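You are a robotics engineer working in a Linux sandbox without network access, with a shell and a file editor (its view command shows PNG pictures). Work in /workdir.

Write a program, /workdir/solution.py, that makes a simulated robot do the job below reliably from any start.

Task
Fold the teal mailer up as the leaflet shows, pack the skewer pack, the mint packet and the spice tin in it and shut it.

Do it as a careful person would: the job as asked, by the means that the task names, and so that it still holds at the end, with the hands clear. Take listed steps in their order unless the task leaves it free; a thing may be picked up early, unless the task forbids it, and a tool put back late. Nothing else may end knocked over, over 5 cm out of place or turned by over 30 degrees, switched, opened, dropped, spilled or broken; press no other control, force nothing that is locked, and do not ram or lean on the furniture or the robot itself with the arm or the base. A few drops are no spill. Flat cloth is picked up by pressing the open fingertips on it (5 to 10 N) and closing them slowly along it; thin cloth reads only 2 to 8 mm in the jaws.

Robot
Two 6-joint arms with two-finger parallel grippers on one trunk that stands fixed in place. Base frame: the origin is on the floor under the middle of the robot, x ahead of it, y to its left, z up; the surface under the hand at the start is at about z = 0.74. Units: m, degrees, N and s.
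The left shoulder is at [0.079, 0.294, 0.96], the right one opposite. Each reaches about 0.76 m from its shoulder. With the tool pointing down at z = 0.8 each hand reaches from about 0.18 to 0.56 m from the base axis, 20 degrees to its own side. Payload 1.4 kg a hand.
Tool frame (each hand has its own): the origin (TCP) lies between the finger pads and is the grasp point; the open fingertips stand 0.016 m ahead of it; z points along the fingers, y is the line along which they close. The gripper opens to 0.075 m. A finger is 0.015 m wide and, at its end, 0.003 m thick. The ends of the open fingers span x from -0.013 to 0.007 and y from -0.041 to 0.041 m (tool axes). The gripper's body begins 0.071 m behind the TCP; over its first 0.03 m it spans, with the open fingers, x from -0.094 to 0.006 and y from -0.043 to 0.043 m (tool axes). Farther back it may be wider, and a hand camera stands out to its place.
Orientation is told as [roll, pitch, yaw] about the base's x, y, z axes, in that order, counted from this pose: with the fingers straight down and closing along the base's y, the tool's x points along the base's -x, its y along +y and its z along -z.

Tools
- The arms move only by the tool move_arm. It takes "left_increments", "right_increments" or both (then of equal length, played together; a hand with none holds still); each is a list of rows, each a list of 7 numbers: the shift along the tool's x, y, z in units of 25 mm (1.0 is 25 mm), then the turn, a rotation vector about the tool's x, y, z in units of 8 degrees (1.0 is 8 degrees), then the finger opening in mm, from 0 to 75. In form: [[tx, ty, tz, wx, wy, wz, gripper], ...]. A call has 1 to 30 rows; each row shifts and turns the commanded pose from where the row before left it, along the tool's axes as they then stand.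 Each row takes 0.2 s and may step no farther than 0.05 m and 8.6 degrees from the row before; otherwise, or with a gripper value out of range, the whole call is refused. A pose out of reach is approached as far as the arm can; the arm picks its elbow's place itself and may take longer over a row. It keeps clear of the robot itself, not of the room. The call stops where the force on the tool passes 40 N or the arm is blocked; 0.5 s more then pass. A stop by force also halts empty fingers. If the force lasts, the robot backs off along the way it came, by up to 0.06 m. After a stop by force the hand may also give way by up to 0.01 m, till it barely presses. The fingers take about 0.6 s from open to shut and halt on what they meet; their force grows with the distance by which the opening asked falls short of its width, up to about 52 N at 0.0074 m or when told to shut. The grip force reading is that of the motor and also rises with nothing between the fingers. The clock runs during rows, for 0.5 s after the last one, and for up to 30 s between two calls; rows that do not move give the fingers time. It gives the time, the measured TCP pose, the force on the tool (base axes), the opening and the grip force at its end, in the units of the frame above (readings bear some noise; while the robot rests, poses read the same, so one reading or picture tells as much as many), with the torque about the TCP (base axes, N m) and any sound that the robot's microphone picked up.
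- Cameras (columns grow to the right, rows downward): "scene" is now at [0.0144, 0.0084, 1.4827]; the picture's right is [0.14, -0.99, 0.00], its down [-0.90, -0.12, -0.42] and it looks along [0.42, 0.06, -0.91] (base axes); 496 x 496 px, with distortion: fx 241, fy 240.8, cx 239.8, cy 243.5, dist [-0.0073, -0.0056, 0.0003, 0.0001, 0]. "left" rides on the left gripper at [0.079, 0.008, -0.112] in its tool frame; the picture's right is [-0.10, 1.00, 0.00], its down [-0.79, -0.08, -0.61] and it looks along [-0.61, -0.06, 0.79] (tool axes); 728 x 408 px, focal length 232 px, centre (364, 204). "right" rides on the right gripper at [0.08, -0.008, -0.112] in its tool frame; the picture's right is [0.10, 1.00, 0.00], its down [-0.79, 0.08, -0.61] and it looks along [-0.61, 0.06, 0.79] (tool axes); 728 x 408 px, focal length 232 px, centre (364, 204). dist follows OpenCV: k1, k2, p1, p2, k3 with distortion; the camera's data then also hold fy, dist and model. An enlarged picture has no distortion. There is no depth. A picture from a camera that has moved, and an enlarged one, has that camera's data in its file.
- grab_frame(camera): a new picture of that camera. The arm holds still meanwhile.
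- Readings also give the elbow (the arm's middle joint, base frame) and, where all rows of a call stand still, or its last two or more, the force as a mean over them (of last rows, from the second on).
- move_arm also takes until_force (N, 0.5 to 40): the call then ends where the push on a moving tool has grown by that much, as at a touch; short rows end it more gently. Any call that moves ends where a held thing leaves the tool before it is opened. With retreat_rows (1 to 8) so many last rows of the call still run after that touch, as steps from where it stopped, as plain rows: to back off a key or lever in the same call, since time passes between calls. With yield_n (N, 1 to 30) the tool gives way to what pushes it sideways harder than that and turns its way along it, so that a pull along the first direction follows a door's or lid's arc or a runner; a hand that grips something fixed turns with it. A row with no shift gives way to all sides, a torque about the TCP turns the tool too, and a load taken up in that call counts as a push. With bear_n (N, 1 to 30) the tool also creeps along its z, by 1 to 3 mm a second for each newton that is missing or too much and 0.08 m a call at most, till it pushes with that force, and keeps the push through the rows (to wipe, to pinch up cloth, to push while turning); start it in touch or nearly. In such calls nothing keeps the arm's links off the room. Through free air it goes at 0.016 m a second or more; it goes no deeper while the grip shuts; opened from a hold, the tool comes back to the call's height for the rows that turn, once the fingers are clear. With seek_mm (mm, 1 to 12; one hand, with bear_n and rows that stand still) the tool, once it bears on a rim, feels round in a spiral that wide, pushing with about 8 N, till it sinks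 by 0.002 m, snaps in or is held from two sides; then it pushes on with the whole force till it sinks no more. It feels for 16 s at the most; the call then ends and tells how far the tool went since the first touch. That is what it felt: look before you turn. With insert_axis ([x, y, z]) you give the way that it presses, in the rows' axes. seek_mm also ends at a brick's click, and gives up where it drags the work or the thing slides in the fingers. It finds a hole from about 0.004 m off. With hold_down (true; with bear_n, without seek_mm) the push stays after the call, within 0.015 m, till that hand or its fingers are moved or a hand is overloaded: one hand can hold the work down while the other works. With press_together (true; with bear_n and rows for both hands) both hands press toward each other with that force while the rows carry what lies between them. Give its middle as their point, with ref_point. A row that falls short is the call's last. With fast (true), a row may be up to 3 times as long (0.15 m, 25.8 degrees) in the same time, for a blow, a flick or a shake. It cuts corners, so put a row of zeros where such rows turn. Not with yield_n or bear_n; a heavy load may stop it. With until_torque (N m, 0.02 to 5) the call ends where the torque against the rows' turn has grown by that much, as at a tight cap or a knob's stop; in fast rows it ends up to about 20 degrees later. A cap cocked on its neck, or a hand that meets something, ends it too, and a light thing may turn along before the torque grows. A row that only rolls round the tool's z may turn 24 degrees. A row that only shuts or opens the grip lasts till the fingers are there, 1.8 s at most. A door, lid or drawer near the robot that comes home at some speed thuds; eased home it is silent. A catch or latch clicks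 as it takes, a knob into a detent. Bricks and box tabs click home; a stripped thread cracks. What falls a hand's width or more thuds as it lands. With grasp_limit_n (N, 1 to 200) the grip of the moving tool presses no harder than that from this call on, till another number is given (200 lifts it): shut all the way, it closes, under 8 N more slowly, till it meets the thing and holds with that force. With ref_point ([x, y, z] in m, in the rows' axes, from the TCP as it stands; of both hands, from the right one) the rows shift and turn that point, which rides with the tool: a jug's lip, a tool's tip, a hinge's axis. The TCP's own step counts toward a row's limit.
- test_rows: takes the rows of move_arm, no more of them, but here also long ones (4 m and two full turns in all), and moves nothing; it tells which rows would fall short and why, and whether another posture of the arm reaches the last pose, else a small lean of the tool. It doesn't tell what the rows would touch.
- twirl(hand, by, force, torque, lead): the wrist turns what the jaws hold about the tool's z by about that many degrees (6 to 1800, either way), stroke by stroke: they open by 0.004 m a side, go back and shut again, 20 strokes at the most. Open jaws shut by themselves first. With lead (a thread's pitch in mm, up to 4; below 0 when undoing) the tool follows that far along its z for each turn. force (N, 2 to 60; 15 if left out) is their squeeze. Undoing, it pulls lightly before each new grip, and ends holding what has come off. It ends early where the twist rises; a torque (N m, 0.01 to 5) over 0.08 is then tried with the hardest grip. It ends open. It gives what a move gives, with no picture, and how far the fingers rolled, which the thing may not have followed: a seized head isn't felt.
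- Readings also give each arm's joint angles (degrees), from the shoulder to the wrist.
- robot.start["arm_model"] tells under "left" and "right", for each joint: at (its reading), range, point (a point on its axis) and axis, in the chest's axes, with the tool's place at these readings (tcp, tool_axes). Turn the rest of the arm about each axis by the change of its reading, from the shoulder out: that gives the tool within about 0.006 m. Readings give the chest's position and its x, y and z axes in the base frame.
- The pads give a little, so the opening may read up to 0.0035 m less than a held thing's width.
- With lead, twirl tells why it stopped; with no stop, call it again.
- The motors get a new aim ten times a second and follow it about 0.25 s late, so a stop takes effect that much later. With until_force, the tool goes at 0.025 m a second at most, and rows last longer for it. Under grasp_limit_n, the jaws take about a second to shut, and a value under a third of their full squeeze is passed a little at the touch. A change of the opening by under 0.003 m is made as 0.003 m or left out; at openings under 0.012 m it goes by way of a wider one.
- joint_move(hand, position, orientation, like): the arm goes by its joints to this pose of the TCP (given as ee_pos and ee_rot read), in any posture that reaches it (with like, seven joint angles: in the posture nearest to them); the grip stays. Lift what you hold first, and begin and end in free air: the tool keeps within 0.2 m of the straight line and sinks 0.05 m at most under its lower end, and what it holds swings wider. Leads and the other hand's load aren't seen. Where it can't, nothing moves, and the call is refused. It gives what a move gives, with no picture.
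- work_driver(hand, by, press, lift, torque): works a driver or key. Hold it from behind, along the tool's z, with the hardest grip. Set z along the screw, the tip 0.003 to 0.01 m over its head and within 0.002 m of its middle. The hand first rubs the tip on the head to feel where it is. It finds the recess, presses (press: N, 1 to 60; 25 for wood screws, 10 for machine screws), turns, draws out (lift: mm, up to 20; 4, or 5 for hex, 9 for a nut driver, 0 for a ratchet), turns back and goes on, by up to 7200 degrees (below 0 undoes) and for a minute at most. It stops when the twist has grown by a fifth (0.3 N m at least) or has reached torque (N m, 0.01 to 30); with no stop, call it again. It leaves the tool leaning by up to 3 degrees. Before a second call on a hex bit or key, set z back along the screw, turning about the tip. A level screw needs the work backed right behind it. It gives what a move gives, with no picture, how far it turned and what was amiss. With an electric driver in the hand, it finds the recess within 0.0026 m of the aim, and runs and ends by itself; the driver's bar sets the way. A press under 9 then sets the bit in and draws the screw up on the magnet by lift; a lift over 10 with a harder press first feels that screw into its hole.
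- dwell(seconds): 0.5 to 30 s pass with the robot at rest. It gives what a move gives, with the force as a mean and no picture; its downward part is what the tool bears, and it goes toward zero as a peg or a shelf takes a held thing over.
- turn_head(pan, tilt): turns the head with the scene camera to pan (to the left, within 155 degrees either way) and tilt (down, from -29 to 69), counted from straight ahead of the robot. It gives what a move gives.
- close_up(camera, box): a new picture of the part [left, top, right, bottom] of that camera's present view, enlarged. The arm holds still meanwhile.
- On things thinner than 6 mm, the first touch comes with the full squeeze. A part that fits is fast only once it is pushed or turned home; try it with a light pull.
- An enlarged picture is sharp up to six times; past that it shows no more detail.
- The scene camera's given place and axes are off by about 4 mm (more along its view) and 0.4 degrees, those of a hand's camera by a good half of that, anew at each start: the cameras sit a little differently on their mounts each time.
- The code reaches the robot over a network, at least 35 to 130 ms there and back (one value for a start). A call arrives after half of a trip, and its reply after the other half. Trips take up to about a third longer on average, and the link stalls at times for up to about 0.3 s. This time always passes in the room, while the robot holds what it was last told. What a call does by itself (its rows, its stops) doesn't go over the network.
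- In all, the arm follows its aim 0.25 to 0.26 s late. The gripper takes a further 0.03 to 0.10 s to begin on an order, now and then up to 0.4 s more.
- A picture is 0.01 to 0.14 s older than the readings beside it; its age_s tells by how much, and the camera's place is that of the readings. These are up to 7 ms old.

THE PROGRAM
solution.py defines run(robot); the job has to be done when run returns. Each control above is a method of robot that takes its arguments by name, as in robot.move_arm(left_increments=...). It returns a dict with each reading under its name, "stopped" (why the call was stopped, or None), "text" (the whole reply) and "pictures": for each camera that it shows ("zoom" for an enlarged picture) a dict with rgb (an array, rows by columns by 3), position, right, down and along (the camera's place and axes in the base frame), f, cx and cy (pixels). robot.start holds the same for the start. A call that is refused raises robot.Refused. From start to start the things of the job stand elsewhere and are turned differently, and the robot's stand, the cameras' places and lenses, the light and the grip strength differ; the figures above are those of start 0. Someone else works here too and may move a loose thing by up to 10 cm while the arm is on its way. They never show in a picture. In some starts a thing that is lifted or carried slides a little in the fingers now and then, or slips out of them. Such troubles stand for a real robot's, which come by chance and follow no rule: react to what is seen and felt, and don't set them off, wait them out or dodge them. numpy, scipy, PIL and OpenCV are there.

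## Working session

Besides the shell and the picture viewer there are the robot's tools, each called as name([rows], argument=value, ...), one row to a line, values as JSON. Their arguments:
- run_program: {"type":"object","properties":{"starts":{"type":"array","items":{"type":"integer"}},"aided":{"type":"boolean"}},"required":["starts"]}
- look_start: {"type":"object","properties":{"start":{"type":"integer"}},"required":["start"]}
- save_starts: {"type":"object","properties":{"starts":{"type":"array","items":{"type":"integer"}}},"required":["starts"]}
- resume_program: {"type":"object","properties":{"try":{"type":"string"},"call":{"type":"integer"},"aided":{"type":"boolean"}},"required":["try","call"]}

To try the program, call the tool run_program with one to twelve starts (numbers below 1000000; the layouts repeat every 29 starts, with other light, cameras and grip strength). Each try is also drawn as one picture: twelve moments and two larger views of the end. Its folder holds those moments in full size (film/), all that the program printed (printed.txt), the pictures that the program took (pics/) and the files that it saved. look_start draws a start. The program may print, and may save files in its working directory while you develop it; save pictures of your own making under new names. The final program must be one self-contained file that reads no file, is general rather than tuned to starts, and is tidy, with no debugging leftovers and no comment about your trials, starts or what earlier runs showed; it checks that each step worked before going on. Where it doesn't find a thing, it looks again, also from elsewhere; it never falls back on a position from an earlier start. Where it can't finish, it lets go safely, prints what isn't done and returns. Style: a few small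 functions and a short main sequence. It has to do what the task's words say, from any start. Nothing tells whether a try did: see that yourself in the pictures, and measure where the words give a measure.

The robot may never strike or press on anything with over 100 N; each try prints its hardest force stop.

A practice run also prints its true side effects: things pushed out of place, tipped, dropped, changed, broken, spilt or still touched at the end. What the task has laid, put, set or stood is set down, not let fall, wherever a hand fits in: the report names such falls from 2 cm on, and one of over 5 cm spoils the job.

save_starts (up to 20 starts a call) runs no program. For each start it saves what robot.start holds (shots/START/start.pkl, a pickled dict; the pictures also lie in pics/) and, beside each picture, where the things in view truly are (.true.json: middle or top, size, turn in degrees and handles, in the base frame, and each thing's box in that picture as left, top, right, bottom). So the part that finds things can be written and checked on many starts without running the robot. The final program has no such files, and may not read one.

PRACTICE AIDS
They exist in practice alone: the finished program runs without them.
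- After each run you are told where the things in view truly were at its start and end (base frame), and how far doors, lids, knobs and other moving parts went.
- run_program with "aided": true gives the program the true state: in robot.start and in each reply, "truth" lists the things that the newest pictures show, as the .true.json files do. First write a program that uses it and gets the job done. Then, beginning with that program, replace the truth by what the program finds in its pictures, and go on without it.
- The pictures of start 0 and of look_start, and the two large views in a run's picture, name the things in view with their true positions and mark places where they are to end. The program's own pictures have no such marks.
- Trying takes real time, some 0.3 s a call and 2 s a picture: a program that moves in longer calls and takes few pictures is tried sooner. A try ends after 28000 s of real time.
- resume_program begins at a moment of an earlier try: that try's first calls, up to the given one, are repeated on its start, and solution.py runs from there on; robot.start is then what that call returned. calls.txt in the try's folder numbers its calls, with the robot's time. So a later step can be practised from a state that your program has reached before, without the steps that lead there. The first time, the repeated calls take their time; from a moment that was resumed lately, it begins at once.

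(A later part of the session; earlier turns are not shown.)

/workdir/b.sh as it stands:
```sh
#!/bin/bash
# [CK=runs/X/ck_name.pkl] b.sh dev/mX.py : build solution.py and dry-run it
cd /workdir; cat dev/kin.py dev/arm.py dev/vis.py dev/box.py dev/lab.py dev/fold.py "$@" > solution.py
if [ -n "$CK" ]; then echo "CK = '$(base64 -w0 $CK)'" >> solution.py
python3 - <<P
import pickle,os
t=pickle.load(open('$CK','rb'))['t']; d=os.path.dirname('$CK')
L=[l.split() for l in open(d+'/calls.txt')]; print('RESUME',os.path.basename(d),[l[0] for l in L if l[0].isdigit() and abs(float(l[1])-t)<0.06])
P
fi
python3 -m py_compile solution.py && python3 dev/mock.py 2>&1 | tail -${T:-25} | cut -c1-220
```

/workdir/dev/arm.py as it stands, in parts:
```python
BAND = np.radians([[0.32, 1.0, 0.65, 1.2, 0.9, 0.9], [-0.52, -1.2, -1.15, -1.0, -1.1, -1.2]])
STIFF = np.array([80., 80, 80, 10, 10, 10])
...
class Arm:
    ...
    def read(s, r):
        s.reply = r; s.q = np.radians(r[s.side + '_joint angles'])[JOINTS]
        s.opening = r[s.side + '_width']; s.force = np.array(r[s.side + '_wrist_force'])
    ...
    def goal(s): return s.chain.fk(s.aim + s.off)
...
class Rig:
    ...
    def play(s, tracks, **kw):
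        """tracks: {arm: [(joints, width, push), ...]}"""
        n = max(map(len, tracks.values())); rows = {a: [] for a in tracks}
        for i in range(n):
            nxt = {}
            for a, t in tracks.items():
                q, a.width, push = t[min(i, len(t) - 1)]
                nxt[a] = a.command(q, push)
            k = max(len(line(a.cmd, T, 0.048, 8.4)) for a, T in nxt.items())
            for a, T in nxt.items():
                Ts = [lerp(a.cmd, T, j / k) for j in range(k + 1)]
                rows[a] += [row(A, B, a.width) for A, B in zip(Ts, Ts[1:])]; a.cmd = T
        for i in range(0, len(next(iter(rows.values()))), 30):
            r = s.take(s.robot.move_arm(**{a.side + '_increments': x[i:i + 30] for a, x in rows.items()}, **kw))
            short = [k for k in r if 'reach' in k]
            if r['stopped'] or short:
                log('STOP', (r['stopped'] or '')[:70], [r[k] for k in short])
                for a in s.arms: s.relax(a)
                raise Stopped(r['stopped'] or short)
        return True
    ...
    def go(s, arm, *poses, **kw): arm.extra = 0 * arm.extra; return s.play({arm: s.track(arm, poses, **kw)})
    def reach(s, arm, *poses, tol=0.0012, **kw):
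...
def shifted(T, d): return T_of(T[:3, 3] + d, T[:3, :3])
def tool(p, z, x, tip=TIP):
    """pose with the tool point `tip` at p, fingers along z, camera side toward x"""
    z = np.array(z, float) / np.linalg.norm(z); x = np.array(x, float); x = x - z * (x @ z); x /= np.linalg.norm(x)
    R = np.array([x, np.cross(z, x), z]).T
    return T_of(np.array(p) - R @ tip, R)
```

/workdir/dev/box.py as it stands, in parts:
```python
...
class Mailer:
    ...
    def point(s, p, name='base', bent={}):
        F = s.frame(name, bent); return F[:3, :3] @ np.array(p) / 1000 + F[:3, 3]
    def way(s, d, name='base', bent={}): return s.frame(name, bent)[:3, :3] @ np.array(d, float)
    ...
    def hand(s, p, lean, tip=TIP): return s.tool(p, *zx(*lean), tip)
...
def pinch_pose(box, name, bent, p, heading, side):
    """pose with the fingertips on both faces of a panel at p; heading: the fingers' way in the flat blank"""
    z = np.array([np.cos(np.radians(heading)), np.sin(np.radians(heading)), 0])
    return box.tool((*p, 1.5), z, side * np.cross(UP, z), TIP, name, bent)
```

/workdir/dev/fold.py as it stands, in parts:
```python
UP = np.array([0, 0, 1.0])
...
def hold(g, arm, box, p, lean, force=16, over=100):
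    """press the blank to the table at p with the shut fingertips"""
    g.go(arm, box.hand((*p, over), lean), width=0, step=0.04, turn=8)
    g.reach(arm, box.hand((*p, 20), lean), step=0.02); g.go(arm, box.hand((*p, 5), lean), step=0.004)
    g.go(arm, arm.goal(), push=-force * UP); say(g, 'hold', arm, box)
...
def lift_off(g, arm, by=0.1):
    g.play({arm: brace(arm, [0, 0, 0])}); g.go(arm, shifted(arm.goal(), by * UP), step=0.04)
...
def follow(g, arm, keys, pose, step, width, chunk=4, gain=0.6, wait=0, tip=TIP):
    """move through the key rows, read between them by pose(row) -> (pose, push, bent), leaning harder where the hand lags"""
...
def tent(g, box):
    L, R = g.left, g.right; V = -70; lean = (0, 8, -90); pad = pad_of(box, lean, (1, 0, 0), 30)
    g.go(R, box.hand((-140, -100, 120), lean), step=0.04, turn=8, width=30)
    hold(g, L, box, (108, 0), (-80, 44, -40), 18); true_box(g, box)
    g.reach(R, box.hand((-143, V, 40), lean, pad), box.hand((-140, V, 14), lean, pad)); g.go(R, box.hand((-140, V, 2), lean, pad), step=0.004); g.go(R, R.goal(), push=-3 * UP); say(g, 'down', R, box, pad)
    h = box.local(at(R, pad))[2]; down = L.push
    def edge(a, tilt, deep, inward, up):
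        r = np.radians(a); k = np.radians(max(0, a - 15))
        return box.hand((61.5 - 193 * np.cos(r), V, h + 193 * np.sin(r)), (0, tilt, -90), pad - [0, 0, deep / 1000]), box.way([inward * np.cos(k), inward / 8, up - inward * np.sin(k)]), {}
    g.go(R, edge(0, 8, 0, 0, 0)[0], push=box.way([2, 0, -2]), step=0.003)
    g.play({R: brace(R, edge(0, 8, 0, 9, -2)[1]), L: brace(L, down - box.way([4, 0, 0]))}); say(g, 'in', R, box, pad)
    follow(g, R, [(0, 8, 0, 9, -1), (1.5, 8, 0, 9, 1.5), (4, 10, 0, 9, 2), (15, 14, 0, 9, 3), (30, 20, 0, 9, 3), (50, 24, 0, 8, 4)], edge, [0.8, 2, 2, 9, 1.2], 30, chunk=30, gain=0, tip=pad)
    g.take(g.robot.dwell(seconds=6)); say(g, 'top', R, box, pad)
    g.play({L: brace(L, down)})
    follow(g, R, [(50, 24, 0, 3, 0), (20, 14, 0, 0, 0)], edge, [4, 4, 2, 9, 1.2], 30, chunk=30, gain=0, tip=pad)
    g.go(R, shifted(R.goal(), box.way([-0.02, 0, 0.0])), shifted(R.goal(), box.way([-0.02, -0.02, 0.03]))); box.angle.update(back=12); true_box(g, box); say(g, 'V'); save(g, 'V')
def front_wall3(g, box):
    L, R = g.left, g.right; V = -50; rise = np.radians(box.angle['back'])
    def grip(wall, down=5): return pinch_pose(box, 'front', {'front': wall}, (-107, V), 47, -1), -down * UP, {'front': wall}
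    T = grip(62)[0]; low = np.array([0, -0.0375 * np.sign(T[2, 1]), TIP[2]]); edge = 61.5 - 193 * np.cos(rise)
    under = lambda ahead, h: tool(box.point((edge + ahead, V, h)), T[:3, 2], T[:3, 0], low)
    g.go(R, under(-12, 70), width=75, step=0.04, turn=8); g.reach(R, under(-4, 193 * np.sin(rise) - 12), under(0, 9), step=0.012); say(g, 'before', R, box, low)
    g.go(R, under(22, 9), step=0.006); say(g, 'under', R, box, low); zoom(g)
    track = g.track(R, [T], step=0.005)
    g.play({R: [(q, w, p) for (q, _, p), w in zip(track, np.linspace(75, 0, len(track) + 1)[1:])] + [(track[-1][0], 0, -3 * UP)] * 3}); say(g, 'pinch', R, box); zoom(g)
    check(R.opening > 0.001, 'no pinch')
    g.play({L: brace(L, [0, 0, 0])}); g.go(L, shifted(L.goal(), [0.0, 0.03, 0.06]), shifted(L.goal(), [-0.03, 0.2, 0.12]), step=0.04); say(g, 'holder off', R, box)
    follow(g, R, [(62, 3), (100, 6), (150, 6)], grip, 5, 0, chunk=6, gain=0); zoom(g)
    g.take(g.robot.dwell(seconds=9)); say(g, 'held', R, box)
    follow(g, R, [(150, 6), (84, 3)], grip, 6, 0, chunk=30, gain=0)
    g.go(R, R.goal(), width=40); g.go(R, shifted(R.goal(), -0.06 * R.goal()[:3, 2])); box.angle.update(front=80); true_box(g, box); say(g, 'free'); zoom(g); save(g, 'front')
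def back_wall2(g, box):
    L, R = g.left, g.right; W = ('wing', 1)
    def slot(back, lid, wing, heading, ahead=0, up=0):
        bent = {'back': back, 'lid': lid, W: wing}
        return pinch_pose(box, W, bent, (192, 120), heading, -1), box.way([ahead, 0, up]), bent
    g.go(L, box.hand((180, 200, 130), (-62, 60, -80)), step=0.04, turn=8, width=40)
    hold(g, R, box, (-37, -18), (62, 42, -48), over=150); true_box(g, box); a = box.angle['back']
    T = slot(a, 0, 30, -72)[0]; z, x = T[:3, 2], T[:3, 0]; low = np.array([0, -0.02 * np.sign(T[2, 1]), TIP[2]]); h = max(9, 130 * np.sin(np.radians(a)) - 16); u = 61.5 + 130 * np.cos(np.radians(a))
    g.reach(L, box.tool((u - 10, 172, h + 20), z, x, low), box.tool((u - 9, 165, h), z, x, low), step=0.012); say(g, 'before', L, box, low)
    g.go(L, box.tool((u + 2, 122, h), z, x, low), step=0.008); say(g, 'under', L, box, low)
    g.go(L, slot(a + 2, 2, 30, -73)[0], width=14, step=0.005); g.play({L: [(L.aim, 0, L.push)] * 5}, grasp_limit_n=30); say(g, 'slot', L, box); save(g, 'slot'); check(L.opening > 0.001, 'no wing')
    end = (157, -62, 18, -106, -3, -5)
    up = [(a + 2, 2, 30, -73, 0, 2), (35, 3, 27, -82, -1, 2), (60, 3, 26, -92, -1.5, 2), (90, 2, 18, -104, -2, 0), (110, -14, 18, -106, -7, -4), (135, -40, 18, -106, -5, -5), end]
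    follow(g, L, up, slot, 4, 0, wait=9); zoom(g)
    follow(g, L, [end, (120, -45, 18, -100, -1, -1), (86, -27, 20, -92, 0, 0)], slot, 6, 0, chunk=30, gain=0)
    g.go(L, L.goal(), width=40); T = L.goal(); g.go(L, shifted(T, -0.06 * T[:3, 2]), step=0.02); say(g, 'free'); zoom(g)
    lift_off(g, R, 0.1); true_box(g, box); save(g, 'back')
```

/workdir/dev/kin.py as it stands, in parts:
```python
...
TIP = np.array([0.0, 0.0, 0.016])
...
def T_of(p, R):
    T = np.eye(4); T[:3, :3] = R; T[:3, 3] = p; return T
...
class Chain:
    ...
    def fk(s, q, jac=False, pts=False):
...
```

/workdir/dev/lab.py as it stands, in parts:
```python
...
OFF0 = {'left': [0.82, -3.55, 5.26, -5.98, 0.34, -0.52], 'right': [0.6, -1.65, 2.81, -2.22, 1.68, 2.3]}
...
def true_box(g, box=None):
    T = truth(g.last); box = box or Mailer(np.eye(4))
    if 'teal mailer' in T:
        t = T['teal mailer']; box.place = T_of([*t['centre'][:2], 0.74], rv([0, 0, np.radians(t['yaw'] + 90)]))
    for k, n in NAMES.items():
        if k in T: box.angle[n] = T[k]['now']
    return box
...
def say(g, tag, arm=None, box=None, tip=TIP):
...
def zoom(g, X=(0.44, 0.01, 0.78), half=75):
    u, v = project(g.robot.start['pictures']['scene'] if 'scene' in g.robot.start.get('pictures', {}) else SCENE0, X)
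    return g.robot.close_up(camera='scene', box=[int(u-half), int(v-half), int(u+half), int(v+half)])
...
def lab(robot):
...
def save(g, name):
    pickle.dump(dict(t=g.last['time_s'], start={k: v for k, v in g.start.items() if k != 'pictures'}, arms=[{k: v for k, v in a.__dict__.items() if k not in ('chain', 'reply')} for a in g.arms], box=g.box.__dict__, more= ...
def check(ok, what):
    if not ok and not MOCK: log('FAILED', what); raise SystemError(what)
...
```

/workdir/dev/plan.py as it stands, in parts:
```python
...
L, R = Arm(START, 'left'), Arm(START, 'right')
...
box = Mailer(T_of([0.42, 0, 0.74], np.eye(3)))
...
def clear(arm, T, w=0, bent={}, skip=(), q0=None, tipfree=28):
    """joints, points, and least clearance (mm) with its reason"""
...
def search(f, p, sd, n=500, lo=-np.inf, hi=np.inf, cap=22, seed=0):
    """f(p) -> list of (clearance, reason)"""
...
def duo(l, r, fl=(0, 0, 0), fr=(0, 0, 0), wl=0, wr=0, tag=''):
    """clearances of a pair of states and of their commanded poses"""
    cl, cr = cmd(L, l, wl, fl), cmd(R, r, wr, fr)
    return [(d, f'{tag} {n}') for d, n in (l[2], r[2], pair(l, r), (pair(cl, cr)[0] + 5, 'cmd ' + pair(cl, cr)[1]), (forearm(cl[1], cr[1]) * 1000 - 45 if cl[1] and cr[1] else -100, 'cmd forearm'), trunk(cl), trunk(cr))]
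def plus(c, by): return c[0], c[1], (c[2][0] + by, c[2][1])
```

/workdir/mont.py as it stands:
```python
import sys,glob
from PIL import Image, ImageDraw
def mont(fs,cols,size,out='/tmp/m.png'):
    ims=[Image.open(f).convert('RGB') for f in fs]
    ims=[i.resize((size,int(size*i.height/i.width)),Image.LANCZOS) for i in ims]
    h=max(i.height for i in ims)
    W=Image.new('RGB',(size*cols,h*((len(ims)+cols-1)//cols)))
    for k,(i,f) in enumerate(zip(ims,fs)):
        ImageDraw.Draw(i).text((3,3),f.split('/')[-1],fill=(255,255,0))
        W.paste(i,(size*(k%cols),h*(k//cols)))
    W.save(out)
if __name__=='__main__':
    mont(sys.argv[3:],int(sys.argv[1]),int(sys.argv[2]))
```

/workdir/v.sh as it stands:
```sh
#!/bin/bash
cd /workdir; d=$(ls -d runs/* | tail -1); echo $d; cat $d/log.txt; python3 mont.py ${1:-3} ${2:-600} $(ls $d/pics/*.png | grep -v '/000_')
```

run_program(starts=[0], aided=true)

```text
start 0: the program crashed; ended at 54 s after 29 calls; force stops 1, the hardest at 40 N; side effects: kit box back is still touched; picture: runs/043_start0/film.png
truly, at the start (base frame, m): teal mailer middle [0.424, 0.016, 0.741], turned -90.0 degrees; skewer pack middle [0.3, -0.295, 0.748], turned -112.0 degrees; teal mailer inside top [0.428, 0.016, 0.743], turned -90.0 degrees; mint packet middle [0.284, 0.262, 0.748], turned -157.0 degrees; spice tin middle [0.228, 0.411, 0.748], turned -64.0 degrees; teal mailer left front ear middle [0.329, 0.144, 0.741], turned to -0.0 degrees (shut 90.0, open 0.0); teal mailer front wall middle [0.327, 0.017, 0.741], turned to 0.0 degrees (shut 90.0, open 0.0); teal mailer right front ear middle [0.327, -0.111, 0.741], turned to -0.0 degrees (shut 90.0, open 0.0); teal mailer left wall top middle [0.425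, 0.194, 0.741], turned to 0.0 degrees (shut 90.0, open 0.0); teal mailer left inner wall middle [0.425, 0.232, 0.741], turned to 0.0 degrees (shut 90.0, open 0.0); teal mailer left outer wall middle [0.425, 0.155, 0.741], turned to 0.0 degrees (shut 90.0, open 0.0); teal mailer right outer wall middle [0.423, -0.123, 0.741], turned to 0.0 degrees (shut 90.0, open 0.0); teal mailer right wall top middle [0.423, -0.162, 0.741], turned to 0.0 degrees (shut 90.0, open 0.0); teal mailer left back ear middle [0.52, 0.143, 0.741], turned to 0.0 degrees (shut 90.0, open 0.0); teal mailer right inner wall middle [0.422, -0.2, 0.741], turned to 0.0 degrees (shut 90.0, open 0.0); teal mailer right back ear middle [0.519, -0.112, 0.741], turned to 0.0 degrees (shut 90.0, open 0.0)
truly, at the end (base frame, m): teal mailer middle [0.425, 0.015, 0.75], turned -90.0 degrees; skewer pack middle [0.3, -0.295, 0.748], turned -112.0 degrees; teal mailer inside top [0.429, 0.015, 0.751], turned -90.0 degrees; mint packet middle [0.284, 0.262, 0.748], turned -157.0 degrees; spice tin middle [0.228, 0.411, 0.748], turned -64.0 degrees; teal mailer back wall middle [0.521, 0.015, 0.742], turned to 8.1 degrees (shut 90.0, open 0.0); teal mailer front wall middle [0.329, 0.015, 0.764], turned to -0.2 degrees (shut 90.0, open 0.0); teal mailer right front ear middle [0.33, -0.112, 0.764], turned to -0.0 degrees (shut 90.0, open 0.0); teal mailer lid middle [0.617, 0.014, 0.742], turned to 0.3 degrees (shut 90.0, open 0.0); teal mailer left back ear middle [0.52, 0.142, 0.742], turned to 0.1 degrees (shut 90.0, open 0.0); teal mailer right outer wall middle [0.425, -0.124, 0.751], turned to 1.2 degrees (shut 90.0, open 0.0); teal mailer left lid wing middle [0.617, 0.133, 0.742], turned to 0.1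 degrees (shut 90.0, open 0.0); teal mailer right back ear middle [0.52, -0.113, 0.742], turned to 0.1 degrees (shut 90.0, open 0.0); teal mailer right wall top middle [0.425, -0.163, 0.752], turned to -0.0 degrees (shut 90.0, open 0.0); teal mailer right lid wing middle [0.617, -0.104, 0.742], turned to 0.1 degrees (shut 90.0, open 0.0); teal mailer left outer wall middle [0.425, 0.154, 0.751], turned to 1.2 degrees (shut 90.0, open 0.0)
truly, parts that move: teal mailer left front ear turns from 90 (shut) to 0 (open) degrees: -0 at the start, -0 to -0 on the way, -0 at the end; teal mailer front wall turns from 90 (shut) to 0 (open) degrees: 0 at the start, -0.2 to 8 on the way, -0.2 at the end; teal mailer right front ear turns from 90 (shut) to 0 (open) degrees: -0 at the start, -0 to -0 on the way, -0 at the end; teal mailer left wall top turns from 90 (shut) to 0 (open) degrees: 0 at the start, 0 to 0 on the way, 0 at the end; teal mailer left inner wall turns from 90 (shut) to 0 (open) degrees: 0 at the start, 0 to 0 on the way, 0 at the end; teal mailer left outer wall turns from 90 (shut) to 0 (open) degrees: 0 at the start, 0 to 1.2 on the way, 1.2 at the end; teal mailer right outer wall turns from 90 (shut) to 0 (open) degrees: 0 at the start, 0 to 1.2 on the way, 1.2 at the end; teal mailer right wall top turns from 90 (shut) to 0 (open) degrees: 0 at the start, 0 to 0 on the way, -0 at the end
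Traceback (most recent call last):
  File "solution.py", line 389, in run
    tent(g, box); front_wall3(g, box)
                  ~~~~~~~~~~~^^^^^^^^
  File "solution.py", line 360, in front_wall3
    g.go(R, under(-12, 70), width=75, step=0.04, turn=8); g.reach(R, under(-4, 193 * np.sin(rise) - 12), under(0, 9), step=0.012); say(g, 'before', R, box, low)
                                                          ~~~~~~~^^^^^^^^^^^^^^^^^^^^^^^^^^^^^^^^^^^^^^^^^^^^^^^^^^^^^^^^^^^^^^^^
  File "solution.py", line 136, in reach
    before = arm.q; ok = s.go(arm, *poses, **kw)
                         ~~~~^^^^^^^^^^^^^^^^^^^
  File "solution.py", line 134, in go
    def go(s, arm, *poses, **kw): arm.extra = 0 * arm.extra; return s.play({arm: s.track(arm, poses, **kw)})
                                                                    ~~~~~~^^^^^^^^^^^^^^^^^^^^^^^^^^^^^^^^^^
  File "solution.py", line 119, in play
    raise Stopped(r['stopped'] or short)
<run_path>.Stopped: stopped in row 6 (right hand): the force on the tool passed its limit at 40 N (the readings are from after the stop); the commanded pose is now the measured one
```

```bash
cd /workdir; ./v.sh 2 600
```

```text
runs/043_start0
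13 hold x=424 y=16 | p109,0,9 e1,0,4 F-3,4,24 
20 down  | p-141,-70,2 e-1,0,0 F2,2,8 
22 in  | p-131,-70,3 e0,0,1 F-13,-5,3 w31.0 
29 go front=8 back=20 x=428 tilt=20 | p-114,-71,77 e3,-1,2 F-8,-3,-3 w31.0 
35 go front=0 back=8 x=425 tilt=8 | p-44,-61,157 e30,9,17 F-5,-4,-1 
37 go  | p-32,-59,163 e31,11,13 F-7,-6,-1 
44 top  | p-31,-59,164 e31,11,14 F-6,-6,-1 
47 go  | p-119,-73,68 e0,-3,0 F1,0,3 
48 V  |  
STOP stopped in row 6 (right hand): the force on the tool passed its limit  []Traceback (most recent call last):
  File "/workdir/mont.py", line 13, in <module>
    mont(sys.argv[3:],int(sys.argv[1]),int(sys.argv[2]))
    ~~~~^^^^^^^^^^^^^^^^^^^^^^^^^^^^^^^^^^^^^^^^^^^^^^^^
  File "/workdir/mont.py", line 6, in mont
    h=max(i.height for i in ims)
ValueError: max() iterable argument is empty
```

```bash
cd /workdir; sed -i 's/^    h=max/    if not ims: return\n    h=max/' mont.py; ls runs/043_start0/film; python3 mont.py 2 600 $(ls runs/043_start0/film/* | tail -4)
```

```text
00_0s.png
01_6s.png
02_6s.png
03_12s.png
04_17s.png
05_29s.png
06_29s.png
07_35s.png
08_44s.png
09_50s.png
10_50s.png
11_54s.png
```

View /tmp/m.png

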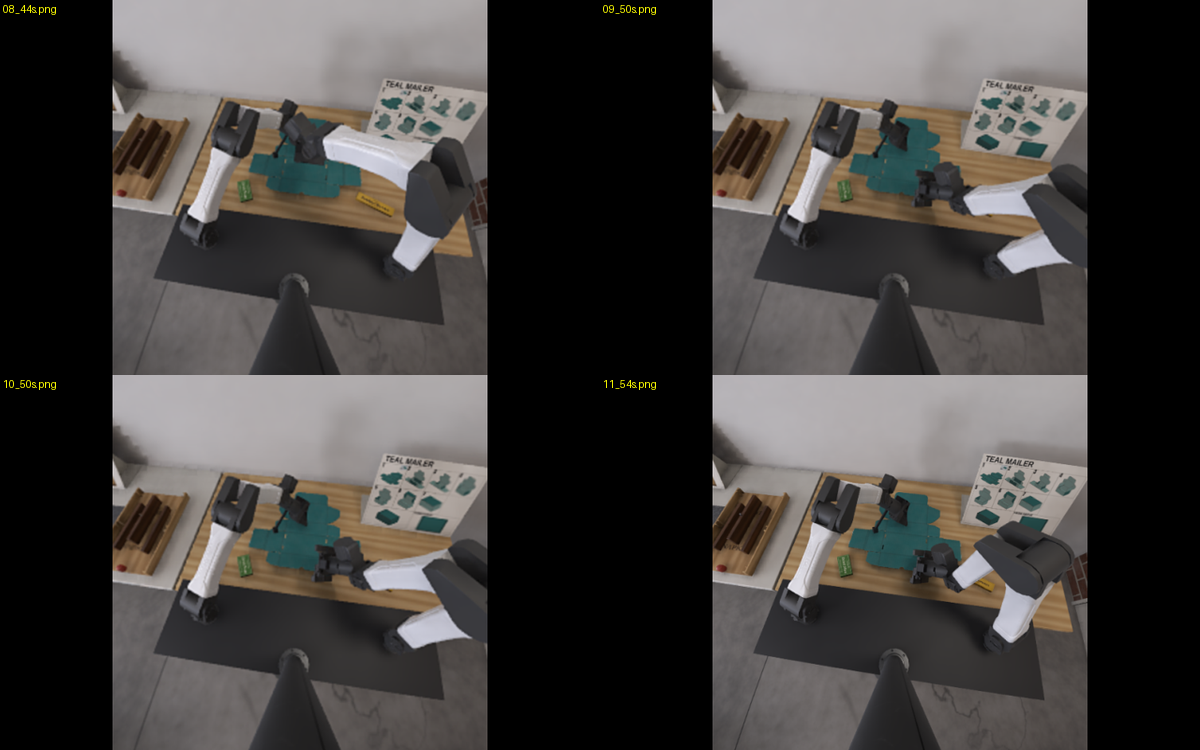

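```bash
cd /workdir; cat > /tmp/a.py <<'E'
exec(open('/workdir/dev/plan.py').read())
R.off=np.radians(OFF0['right']); box.place=T_of([.425,.015,.74],np.eye(3))
def ghost(a,q):
    J=a.chain.fk(q,True)[1]; M=np.linalg.inv(J.T)[:3]*(np.abs(BAND).mean(0)*STIFF)
    import itertools
    return max(np.linalg.norm(M@s) for s in itertools.product((-1,1),repeat=6))
for th,psi in ((62,47),(62,30),(62,15),(70,47),(75,30)):
  T=pinch_pose(box,'front',{'front':th},(-107,-50),psi,-1); low=np.array([0,-0.0375*np.sign(T[2,1]),TIP[2]])
  for ahead,h in ((-12,70),(-4,15),(0,9),(22,9)):
    c=clear(R,tool(box.point((-129.5+ahead,-50,h)),T[:3,2],T[:3,0],low),75); print(th,psi,np.degrees(c[0]),c[2],round(ghost(R,c[0])))
E
python3 /tmp/a.py
```

```text
62 47 [ 40.8   7.5 151.3 -28.   68.6 -54. ] (np.float64(29.999878676110146), 'leaned') 12
62 47 [ 39.6  25.5 151.8 -46.2  67.7 -54.8] (np.float64(19.465908398422187), 'trunk l2') 12
62 47 [ 39.   27.7 151.  -47.4  67.3 -55.2] (np.float64(19.220573529332153), 'trunk l2') 12
62 47 [ 36.   29.  146.7 -43.7  65.  -57.3] (np.float64(22.604465599702408), 'table finger') 12
62 30 [ 50.3   7.7 140.3  -7.1  88.3 -49. ] (np.float64(29.999680578748887), 'leaned') 11
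62 30 [ 49.   21.2 142.5 -22.8  87.5 -50. ] (np.float64(29.997218025165143), 'leaned') 11
62 30 [ 48.4  23.1 142.1 -24.2  87.1 -50.5] (np.float64(28.70290990343682), 'table finger') 11
62 30 [ 45.2  25.1 138.4 -22.4  85.  -53. ] (np.float64(28.70407027700871), 'table finger') 11
62 15 [ 56.5  14.5 127.2  10.8 102.2 -42.5] (np.float64(29.99845700492805), 'leaned') 11
62 15 [ 55.2  24.9 130.   -2.6 101.6 -43.6] (np.float64(29.997489510486595), 'leaned') 11
62 15 [ 54.6  26.5 129.7  -4.  101.3 -44.2] (np.float64(29.996904682003407), 'leaned') 11
62 15 [ 51.5  28.4 126.5  -3.3  99.8 -47. ] (np.float64(29.992396792540667), 'leaned') 11
70 47 [ 37.6   9.2 145.7 -18.6  62.8 -52.2] (np.float64(29.99516070566145), 'leaned') 12
70 47 [ 36.5  24.8 146.5 -34.7  62.1 -53.1] (np.float64(29.832739512838824), 'table cam') 12
70 47 [ 36.   26.9 145.7 -35.8  61.7 -53.5] (np.float64(23.840485658039423), 'table cam') 12
70 47 [ 33.4  28.7 141.1 -32.   59.9 -55.6] (np.float64(23.832724134849713), 'table cam') 11
75 30 [ 44.2  12.4 130.5   6.8  77.  -48.3] (np.float64(29.999877690882638), 'leaned') 11
75 30 [ 43.2  23.5 132.8  -6.5  76.4 -49.2] (np.float64(29.9995865249743), 'leaned') 11
75 30 [ 42.6  25.2 132.3  -7.6  76.2 -49.7] (np.float64(29.999401176141074), 'leaned') 11
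75 30 [ 40.   27.6 127.9  -5.1  74.8 -52. ] (np.float64(29.99796877874404), 'leaned') 11
```

```bash
cd /workdir; sed -i "s/log('STOP', (r\['stopped'\] or '')\[:70\], \[r\[k\] for k in short\])/log('STOP', (r['stopped'] or '')[:90], [r[k] for k in short], [(np.degrees(a.q), np.degrees(a.aim), a.force, 1000 * a.pose()[:3, 3]) for a in tracks])/" dev/arm.py; cat > dev/m1.py <<'E'
def run(robot):
    g, L, R, box = lab(robot)
    front_wall3(g, box)
E
tail -5 runs/043_start0/calls.txt; CK=runs/043_start0/ck_V.pkl ./b.sh dev/m1.py
```

```text
25 48.0 s move_arm
26 50.4 s move_arm
27 52.3 s move_arm
28 53.1 s joint_move
29 53.9 s joint_move
RESUME 043_start0 ['25']
follow:329<front_wall3:366 leaned 8 right[ 17.  81.  42.  85.  26. -58.]
front_wall3:366<run:389 hit front 0 right finger [132]
follow:329<front_wall3:368 leaned 5 right[ 18.  79.  44.  85.  27. -62.]
front_wall3:368<run:389 hit front 0 right finger [122]
mock ok 32 s
```

resume_program(try="043_start0", call=25, aided=true)

```text
start 0: the program crashed; ended at 54 s after 4 calls; force stops 1, the hardest at 40 N; side effects: kit box back is still touched; picture: runs/044_start0/film.png
truly, at the start (base frame, m): teal mailer middle [0.424, 0.016, 0.741], turned -90.0 degrees; skewer pack middle [0.3, -0.295, 0.748], turned -112.0 degrees; teal mailer inside top [0.428, 0.016, 0.743], turned -90.0 degrees; mint packet middle [0.284, 0.262, 0.748], turned -157.0 degrees; spice tin middle [0.228, 0.411, 0.748], turned -64.0 degrees; teal mailer left front ear middle [0.329, 0.144, 0.741], turned to -0.0 degrees (shut 90.0, open 0.0); teal mailer front wall middle [0.327, 0.017, 0.741], turned to 0.0 degrees (shut 90.0, open 0.0); teal mailer right front ear middle [0.327, -0.111, 0.741],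 turned to -0.0 degrees (shut 90.0, open 0.0); teal mailer left wall top middle [0.425, 0.194, 0.741], turned to 0.0 degrees (shut 90.0, open 0.0); teal mailer left inner wall middle [0.425, 0.232, 0.741], turned to 0.0 degrees (shut 90.0, open 0.0); teal mailer left outer wall middle [0.425, 0.155, 0.741], turned to 0.0 degrees (shut 90.0, open 0.0); teal mailer right outer wall middle [0.423, -0.123, 0.741], turned to 0.0 degrees (shut 90.0, open 0.0); teal mailer right wall top middle [0.423, -0.162, 0.741], turned to 0.0 degrees (shut 90.0, open 0.0); teal mailer left back ear middle [0.52, 0.143, 0.741], turned to 0.0 degrees (shut 90.0, open 0.0); teal mailer right inner wall middle [0.422, -0.2, 0.741], turned to 0.0 degrees (shut 90.0, open 0.0); teal mailer right back ear middle [0.519, -0.112, 0.741], turned to 0.0 degrees (shut 90.0, open 0.0)
truly, at the end (base frame, m): teal mailer middle [0.425, 0.015, 0.75], turned -90.0 degrees; skewer pack middle [0.3, -0.295, 0.748], turned -112.0 degrees; teal mailer inside top [0.429, 0.015, 0.751], turned -90.0 degrees; mint packet middle [0.284, 0.262, 0.748], turned -157.0 degrees; spice tin middle [0.228, 0.411, 0.748], turned -64.0 degrees; teal mailer back wall middle [0.521, 0.015, 0.742], turned to 8.1 degrees (shut 90.0, open 0.0); teal mailer front wall middle [0.329, 0.015, 0.764], turned to -0.2 degrees (shut 90.0, open 0.0); teal mailer right front ear middle [0.33, -0.112, 0.764], turned to -0.0 degrees (shut 90.0, open 0.0); teal mailer lid middle [0.617, 0.014, 0.742], turned to 0.3 degrees (shut 90.0, open 0.0); teal mailer left back ear middle [0.52, 0.142, 0.742], turned to 0.1 degrees (shut 90.0, open 0.0); teal mailer right outer wall middle [0.425, -0.124, 0.751], turned to 1.2 degrees (shut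 90.0, open 0.0); teal mailer left lid wing middle [0.617, 0.133, 0.742], turned to 0.1 degrees (shut 90.0, open 0.0); teal mailer right back ear middle [0.52, -0.113, 0.742], turned to 0.1 degrees (shut 90.0, open 0.0); teal mailer right wall top middle [0.425, -0.163, 0.752], turned to -0.0 degrees (shut 90.0, open 0.0); teal mailer right lid wing middle [0.617, -0.104, 0.742], turned to 0.1 degrees (shut 90.0, open 0.0); teal mailer left outer wall middle [0.425, 0.154, 0.751], turned to 1.2 degrees (shut 90.0, open 0.0)
truly, parts that move: teal mailer left front ear turns from 90 (shut) to 0 (open) degrees: -0 at the start, -0 to -0 on the way, -0 at the end; teal mailer front wall turns from 90 (shut) to 0 (open) degrees: 0 at the start, -0.2 to 8 on the way, -0.2 at the end; teal mailer right front ear turns from 90 (shut) to 0 (open) degrees: -0 at the start, -0 to -0 on the way, -0 at the end; teal mailer left wall top turns from 90 (shut) to 0 (open) degrees: 0 at the start, 0 to 0 on the way, 0 at the end; teal mailer left inner wall turns from 90 (shut) to 0 (open) degrees: 0 at the start, 0 to 0 on the way, 0 at the end; teal mailer left outer wall turns from 90 (shut) to 0 (open) degrees: 0 at the start, 0 to 1.2 on the way, 1.2 at the end; teal mailer right outer wall turns from 90 (shut) to 0 (open) degrees: 0 at the start, 0 to 1.2 on the way, 1.2 at the end; teal mailer right wall top turns from 90 (shut) to 0 (open) degrees: 0 at the start, 0 to 0 on the way, -0 at the end
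Traceback (most recent call last):
  File "solution.py", line 389, in run
    front_wall3(g, box)
    ~~~~~~~~~~~^^^^^^^^
  File "solution.py", line 360, in front_wall3
    g.go(R, under(-12, 70), width=75, step=0.04, turn=8); g.reach(R, under(-4, 193 * np.sin(rise) - 12), under(0, 9), step=0.012); say(g, 'before', R, box, low)
                                                          ~~~~~~~^^^^^^^^^^^^^^^^^^^^^^^^^^^^^^^^^^^^^^^^^^^^^^^^^^^^^^^^^^^^^^^^
  File "solution.py", line 136, in reach
    before = arm.q; ok = s.go(arm, *poses, **kw)
                         ~~~~^^^^^^^^^^^^^^^^^^^
  File "solution.py", line 134, in go
    def go(s, arm, *poses, **kw): arm.extra = 0 * arm.extra; return s.play({arm: s.track(arm, poses, **kw)})
                                                                    ~~~~~~^^^^^^^^^^^^^^^^^^^^^^^^^^^^^^^^^^
  File "solution.py", line 119, in play
    raise Stopped(r['stopped'] or short)
<run_path>.Stopped: stopped in row 6 (right hand): the force on the tool passed its limit at 40 N (the readings are from after the stop); the commanded pose is now the measured one
```

```bash
cd /workdir; ./v.sh 2 600
```

```text
runs/044_start0
STOP stopped in row 6 (right hand): the force on the tool passed its limit at 40 N (the reading [] [(array([ 39.4,  26.3, 151.7, -45.3,  67. , -55.4]), array([ 39.1,  27.7, 151. , -47.5,  67.3, -55.2]), array([ 0.2, -0.9, -2.4]), array([315.6, -49.2, 775.7]))]ls: cannot access 'runs/044_start0/pics/*.png': No such file or directory
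```

```bash
cd /workdir
python3 - <<'E'
s=open('dev/fold.py').read()
s=s.replace("""        r = np.radians(a); k = np.radians(max(0, a - 15))
        return box.hand((61.5 - 193 * np.cos(r), V, h + 193 * np.sin(r)), (0, tilt, -90), pad - [0, 0, deep / 1000]), box.way([inward * np.cos(k), inward / 8, up - inward * np.sin(k)]), {}""",
"""        r = np.radians(a); c, s = np.cos(r), np.sin(r)
        return box.hand((61.5 - 193 * c, V, h + 193 * s), (0, tilt, -90), pad - [0, 0, deep / 1000]), box.way([inward * c + up * s, inward / 8, up * c - inward * s]), {}""")
s=s.replace("(15, 14, 0, 9, 3), (30, 20, 0, 9, 3), (50, 24, 0, 8, 4)], edge, [0.8, 2, 2, 9, 1.2], 30, chunk=30","(15, 22, 1, 9, 2), (30, 30, 4, 8, 2), (48, 30, 8, 6, 2)], edge, [1, 2, 2, 9, 1.2], 30, chunk=10")
s=s.replace("[(50, 24, 0, 3, 0), (20, 14, 0, 0, 0)]","[(48, 30, 8, 3, 0), (14, 20, 8, 0, 0)]")
s=s.replace("g.reach(R, under(-4, 193 * np.sin(rise) - 12), under(0, 9), step=0.012); say","g.reach(R, under(-6, 22), step=0.015); g.go(R, under(0, 8), step=0.003); say")
s=s.replace("g.go(R, under(22, 9), step=0.006)","g.go(R, under(16, 8), step=0.004)")
open('dev/fold.py','w').write(s)
E
cat > dev/m1.py <<'E'
def run(robot):
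    g, L, R, box = lab(robot)
    tent(g, box); front_wall3(g, box)
E
./b.sh dev/m1.py
```

```text
follow:329<front_wall3:366 leaned 8 right[ 18.  81.  42.  85.  26. -58.]
front_wall3:366<run:389 hit front 0 right finger [132]
follow:329<front_wall3:368 leaned 5 right[ 18.  79.  44.  85.  27. -62.]
front_wall3:368<run:389 hit front 0 right finger [122]
mock ok 73 s
```

run_program(starts=[0], aided=true)

```text
start 0: the program ran to its end; ended at 85 s after 51 calls; force stops 0; side effects: none; picture: runs/045_start0/film.png
truly, at the start (base frame, m): teal mailer middle [0.424, 0.016, 0.741], turned -90.0 degrees; skewer pack middle [0.3, -0.295, 0.748], turned -112.0 degrees; teal mailer inside top [0.428, 0.016, 0.743], turned -90.0 degrees; mint packet middle [0.284, 0.262, 0.748], turned -157.0 degrees; spice tin middle [0.228, 0.411, 0.748], turned -64.0 degrees; teal mailer left front ear middle [0.329, 0.144, 0.741], turned to -0.0 degrees (shut 90.0, open 0.0); teal mailer front wall middle [0.327, 0.017, 0.741], turned to 0.0 degrees (shut 90.0, open 0.0); teal mailer right front ear middle [0.327, -0.111, 0.741], turned to -0.0 degrees (shut 90.0, open 0.0); teal mailer left wall top middle [0.425, 0.194, 0.741], turned to 0.0 degrees (shut 90.0, open 0.0); teal mailer left inner wall middle [0.425, 0.232, 0.741], turned to 0.0 degrees (shut 90.0, open 0.0); teal mailer left outer wall middle [0.425, 0.155, 0.741], turned to 0.0 degrees (shut 90.0, open 0.0); teal mailer right outer wall middle [0.423, -0.123, 0.741], turned to 0.0 degrees (shut 90.0, open 0.0); teal mailer right wall top middle [0.423, -0.162, 0.741], turned to 0.0 degrees (shut 90.0, open 0.0); teal mailer left back ear middle [0.52, 0.143, 0.741], turned to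 0.0 degrees (shut 90.0, open 0.0); teal mailer right inner wall middle [0.422, -0.2, 0.741], turned to 0.0 degrees (shut 90.0, open 0.0); teal mailer right back ear middle [0.519, -0.112, 0.741], turned to 0.0 degrees (shut 90.0, open 0.0)
truly, at the end (base frame, m): teal mailer middle [0.423, 0.0, 0.754], turned -91.0 degrees; skewer pack middle [0.3, -0.295, 0.748], turned -112.0 degrees; teal mailer inside top [0.427, 0.0, 0.755], turned -91.0 degrees; mint packet middle [0.284, 0.262, 0.748], turned -157.0 degrees; spice tin middle [0.228, 0.411, 0.748], turned -64.0 degrees; teal mailer right front ear middle [0.364, -0.126, 0.801], turned to -1.0 degrees (shut 90.0, open 0.0); teal mailer front wall middle [0.366, 0.001, 0.802], turned to 84.0 degrees (shut 90.0, open 0.0); teal mailer right outer wall middle [0.421, -0.139, 0.754], turned to 0.0 degrees (shut 90.0, open 0.0); teal mailer right wall top middle [0.42, -0.178, 0.754], turned to 0.0 degrees (shut 90.0, open 0.0); teal mailer left inner wall middle [0.426, 0.216, 0.754], turned to 0.0 degrees (shut 90.0, open 0.0); teal mailer left wall top middle [0.425, 0.178, 0.754], turned to 0.0 degrees (shut 90.0, open 0.0); teal mailer right inner wall middle [0.42, -0.216, 0.754], turned to -0.0 degrees (shut 90.0, open 0.0); teal mailer left outer wall middle [0.425, 0.139, 0.754], turned to 0.0 degrees (shut 90.0, open 0.0); teal mailer left back ear middle [0.519, 0.126, 0.742], turned to 0.1 degrees (shut 90.0, open 0.0); teal mailer left front ear middle [0.367, 0.129, 0.801], turned to -1.1 degrees (shut 90.0, open 0.0); teal mailer right back ear middle [0.515, -0.129, 0.742], turned to 0.1 degrees (shut 90.0, open 0.0)
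truly, parts that move: teal mailer left front ear turns from 90 (shut) to 0 (open) degrees: -0 at the start, -1.1 to -0 on the way, -1.1 at the end; teal mailer front wall turns from 90 (shut) to 0 (open) degrees: 0 at the start, 0 to 141.4 on the way, 84 at the end; teal mailer right front ear turns from 90 (shut) to 0 (open) degrees: -0 at the start, -10.6 to -0 on the way, -1 at the end; teal mailer left wall top turns from 90 (shut) to 0 (open) degrees: 0 at the start, 0 to 0 on the way, 0 at the end; teal mailer left inner wall turns from 90 (shut) to 0 (open) degrees: 0 at the start, 0 to 0 on the way, 0 at the end; teal mailer left outer wall turns from 90 (shut) to 0 (open) degrees: 0 at the start, 0 to 2.3 on the way, 0 at the end; teal mailer right outer wall turns from 90 (shut) to 0 (open) degrees: 0 at the start, 0 to 1.7 on the way, 0 at the end; teal mailer right wall top turns from 90 (shut) to 0 (open) degrees: 0 at the start, 0 to 0 on the way, 0 at the end
```

```bash
cd /workdir; ./v.sh 2 600
```

```text
runs/045_start0
13 hold x=424 y=14 | p106,1,9 e-2,1,4 F-8,5,24 
20 down  | p-140,-68,2 e0,2,0 F0,0,7 
22 in  | p-131,-69,2 e1,1,0 F-12,-4,4 w31.0 
25 go front=3 back=6 tilt=6 | p-129,-69,26 e1,1,-1 F-2,5,-3 w31.0 
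28 go front=7 back=13 x=426 tilt=13 | p-124,-70,54 e-1,0,-3 F-3,5,-2 w31.0 
30 go front=8 back=21 lO=2 x=429 tilt=21 | p-114,-71,80 e-4,-1,-5 F-6,2,-2 w31.0 
33 go back=28 x=432 tilt=28 | p-102,-71,101 e-9,-1,-9 F-10,-1,-3 w30.8 
35 go back=37 rO=2 x=438 tilt=37 | p-83,-72,126 e-12,-2,-7 F-14,-7,2 w30.8 
37 go front=10 back=39 tilt=39 | p-77,-71,132 e-14,-1,-7 F-14,-7,3 w30.8 
43 top  | p-77,-72,133 e-13,-2,-6 F-13,-6,4 w30.8 
46 go front=0 back=12 x=427 tilt=12 | p-129,-71,41 e-6,-1,0 F-1,-1,4 
48 V back=11 tilt=11 |  
56 before  | p-134,-52,8 e-6,-2,0 F-6,-4,9 
58 under  | p-132,-52,7 e-20,-2,-1 F-12,-7,14 
60 pinch front=53 back=6 tilt=6 | p-84,-50,43 e-2,0,2 F2,1,-1 w3.3 
63 holder off back=10 | p-84,-50,44 e-2,0,2 F2,0,-2 w3.3 
65 go front=83 x=435 y=12 tilt=4 | p-60,-52,40 e1,-2,-7 F-6,1,3 w3.1 
67 go front=116 back=11 lO=0 rO=0 x=438 y=9 tilt=0 | p-41,-53,31 e-1,-3,-10 F-8,1,6 w2.9 
69 go front=138 back=12 rFE=-4 x=440 | p-27,-50,25 e-3,0,-2 F-15,-1,8 w3.3 
70 go front=140 rFE=-7 x=443 yaw=-2 | p-25,-49,24 e-2,1,-1 F-11,-1,8 w3.5 
80 held front=141 rFE=-11 | p-24,-48,23 e-2,2,-1 F-10,0,7 w3.3 
82 go front=88 back=13 rFE=-1 x=415 y=0 yaw=0 | p-80,-61,34 e-14,-11,-13 F6,0,-4 w2.9 
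85 free front=84 x=423 tilt=12 |  
```

```bash
cd /workdir
cat > /tmp/a.py <<'E'
exec(open('/workdir/dev/plan.py').read())
box.angle['front']=86; W=('wing',1)
S=[]
for back,lid,wing,hd in ((14,2,30,-73),(60,3,26,-92),(90,2,18,-104),(105,-5,18,-106)):
    bent={'back':back,'lid':lid,W:wing}; S.append((bent,plus(clear(L,pinch_pose(box,W,bent,(192,120),hd,-1),3,bent,skip=(W,)),30)))
for u,v in ((0,-18),(-10,-18),(-10,10),(-20,0)):
    def f(p):
        out=[]
        for bent,l in S:
            r=clear(R,box.hand((u,v,4),p),0,bent); out+=duo(l,r,(-2,0,0),(0,0,-16),3,0,str(bent['back']))
        return out
    print(u,v,end=' '); search(f,[62,35,-48],[20,10,30],n=100,lo=[-20,5,-120],hi=[110,55,120])
E
python3 /tmp/a.py
```

```text
0 -18 [49.0, 33.0, -38.0] [(-3, '105 tuck l3'), (-3, '14 front body'), (-3, '60 front body'), (-3, '90 front body'), (60, '90 leaned')]
-10 -18 [75.0, 37.0, -51.0] [(-4, '105 front body'), (-4, '14 front body'), (-4, '60 front body'), (-4, '90 front body'), (60, '90 leaned')]
-10 10 [75.0, 37.0, -51.0] [(-4, '105 front body'), (-4, '14 front body'), (-4, '60 front body'), (-4, '90 front body'), (60, '90 leaned')]
-20 0 [64.0, 35.0, -32.0] [(-3, '105 front body'), (-3, '14 front body'), (-3, '60 front body'), (-3, '90 front body'), (60, '90 leaned')]
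```

```bash
cd /workdir; sed -i 's/,(90,2,18,-104),(105,-5,18,-106)):/,(84,0,18,-102)):/; s/((0,-18),(-10,-18),(-10,10),(-20,0))/((10,-18),(0,-18),(-10,-18),(0,-50))/' /tmp/a.py; python3 /tmp/a.py
```

```text
10 -18 [62.0, 22.0, -32.0] [(11, '84 tuck l3'), (11, '14 front body'), (11, '60 front body'), (60, '60 leaned'), (60, '14 leaned')]
0 -18 [70.0, 21.0, -21.0] [(7, '14 front body'), (7, '60 front body'), (7, '84 front body'), (60, '60 leaned'), (60, '14 leaned')]
-10 -18 [81.0, 11.0, -17.0] [(3, '14 front body'), (3, '60 front body'), (3, '84 front body'), (46, '84 cmd arms finger-l3'), (52, '84 arms finger-l3')]
0 -50 [68.0, 21.0, -22.0] [(6, '14 front body'), (6, '60 front body'), (6, '84 front body'), (60, '60 leaned'), (60, '14 leaned')]
```

```bash
cd /workdir; python3 - <<'E'
s=open('dev/fold.py').read()
i=s.index("def back_wall2")
s=s[:i]+'''def pinch_front(g, arm, box, v=-30, heading=20):
    at_wall = lambda r: pinch_pose(box, 'front', {}, (-61.5 - r, v), heading, -1)
    g.go(arm, at_wall(110), width=36, step=0.04, turn=8); g.reach(arm, at_wall(85), at_wall(45), step=0.02)
    g.play({arm: [(arm.aim, 0, np.zeros(3))] * 4 + [(arm.aim, 0, -6 * UP)]}); say(g, 'front held', arm, box); check(arm.opening > 0.001, 'no front')
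def let_go(g, arm, by=0.06, width=40):
    g.play({arm: [(arm.aim, arm.width, np.zeros(3))] + [(arm.aim, width, np.zeros(3))] * 2}); T = arm.goal(); g.go(arm, shifted(T, -by * T[:3, 2]), step=0.02)
def back_wall3(g, box):
    L, R = g.left, g.right; W = ('wing', 1)
    def slot(back, lid, wing, heading, ahead=0, up=0):
        bent = {'back': back, 'lid': lid, W: wing}
        return pinch_pose(box, W, bent, (192, 120), heading, -1), box.way([ahead, 0, up]), bent
    g.go(L, box.hand((180, 200, 130), (-62, 60, -80)), step=0.04, turn=8, width=40)
    g.go(R, shifted(R.goal(), 0.06 * UP))
    hold(g, R, box, (8, -18), (63, 22, -30), over=150); true_box(g, box); a = box.angle['back']
    T = slot(a, 0, 30, -72)[0]; z, x = T[:3, 2], T[:3, 0]; low = np.array([0, -0.02 * np.sign(T[2, 1]), TIP[2]]); h = max(9, 130 * np.sin(np.radians(a)) - 16); u = 61.5 + 130 * np.cos(np.radians(a))
    g.reach(L, box.tool((u - 10, 172, h + 20), z, x, low), step=0.02); g.go(L, box.tool((u - 9, 165, h), z, x, low), step=0.004); say(g, 'before', L, box, low); zoom(g)
    g.go(L, box.tool((u + 2, 122, h), z, x, low), step=0.008); say(g, 'under', L, box, low)
    g.go(L, slot(a + 2, 2, 30, -73)[0], width=14, step=0.005); g.play({L: [(L.aim, 0, L.push)] * 5}); say(g, 'slot', L, box); save(g, 'slot'); check(L.opening > 0.001, 'no wing')
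    follow(g, L, [(a + 2, 2, 30, -73, 0, 2), (35, 3, 27, -82, -1, 2), (60, 3, 26, -92, -1.5, 2), (84, 0, 18, -102, -2, 0), (50, 0, 24, -90, 0, 0)], slot, 4, 0, chunk=15, gain=0)
    lift_off(g, R, 0.1); pinch_front(g, R, box); zoom(g)
    end = (156, -50, 18, -106, -3, -5)
    up = [(50, 0, 24, -90, -1, -3), (90, 0, 18, -104, -3, -4), (110, -10, 18, -106, -5, -5), (135, -30, 18, -106, -5, -5), end]
    follow(g, L, up, slot, 4, 0, wait=9); zoom(g)
    follow(g, L, [end, (120, -35, 18, -100, -1, -1), (86, -22, 20, -92, 0, 0)], slot, 6, 0, chunk=30, gain=0)
    let_go(g, L); let_go(g, R); true_box(g, box); say(g, 'free'); zoom(g); save(g, 'back')
'''
open('dev/fold.py','w').write(s)
E
sed -i 's/under(0, 8), step=0.003/under(0, 11), step=0.003/; s/under(16, 8)/under(16, 11)/' dev/fold.py
cat > dev/m1.py <<'E'
def run(robot):
    g, L, R, box = lab(robot)
    back_wall3(g, box)
E
CK=runs/045_start0/ck_front.pkl ./b.sh dev/m1.py
```

```text
RESUME 045_start0 ['50']
back_wall3:392<run:397 hit tuck 0 right l3 [124, -21, 18]
back_wall3:392<run:397 hit lid 0 right body [152, -47, 18]
back_wall3:393<run:397 hit tuck 1 right l3 [141, -44, 18]
mock ok 63 s
```

```bash
cd /workdir; sed -i 's/def pinch_front(g, arm, box, v=-30, heading=20):/def pinch_front(g, arm, box, v=-50, heading=40):/; s/at_wall = lambda r: pinch_pose(box, .front., {}, /at_wall = lambda r: pinch_pose(box, "front", {"front": 78}, /' dev/fold.py; CK=runs/045_start0/ck_front.pkl ./b.sh dev/m1.py
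```

```text
RESUME 045_start0 ['50']
mock ok 63 s
```

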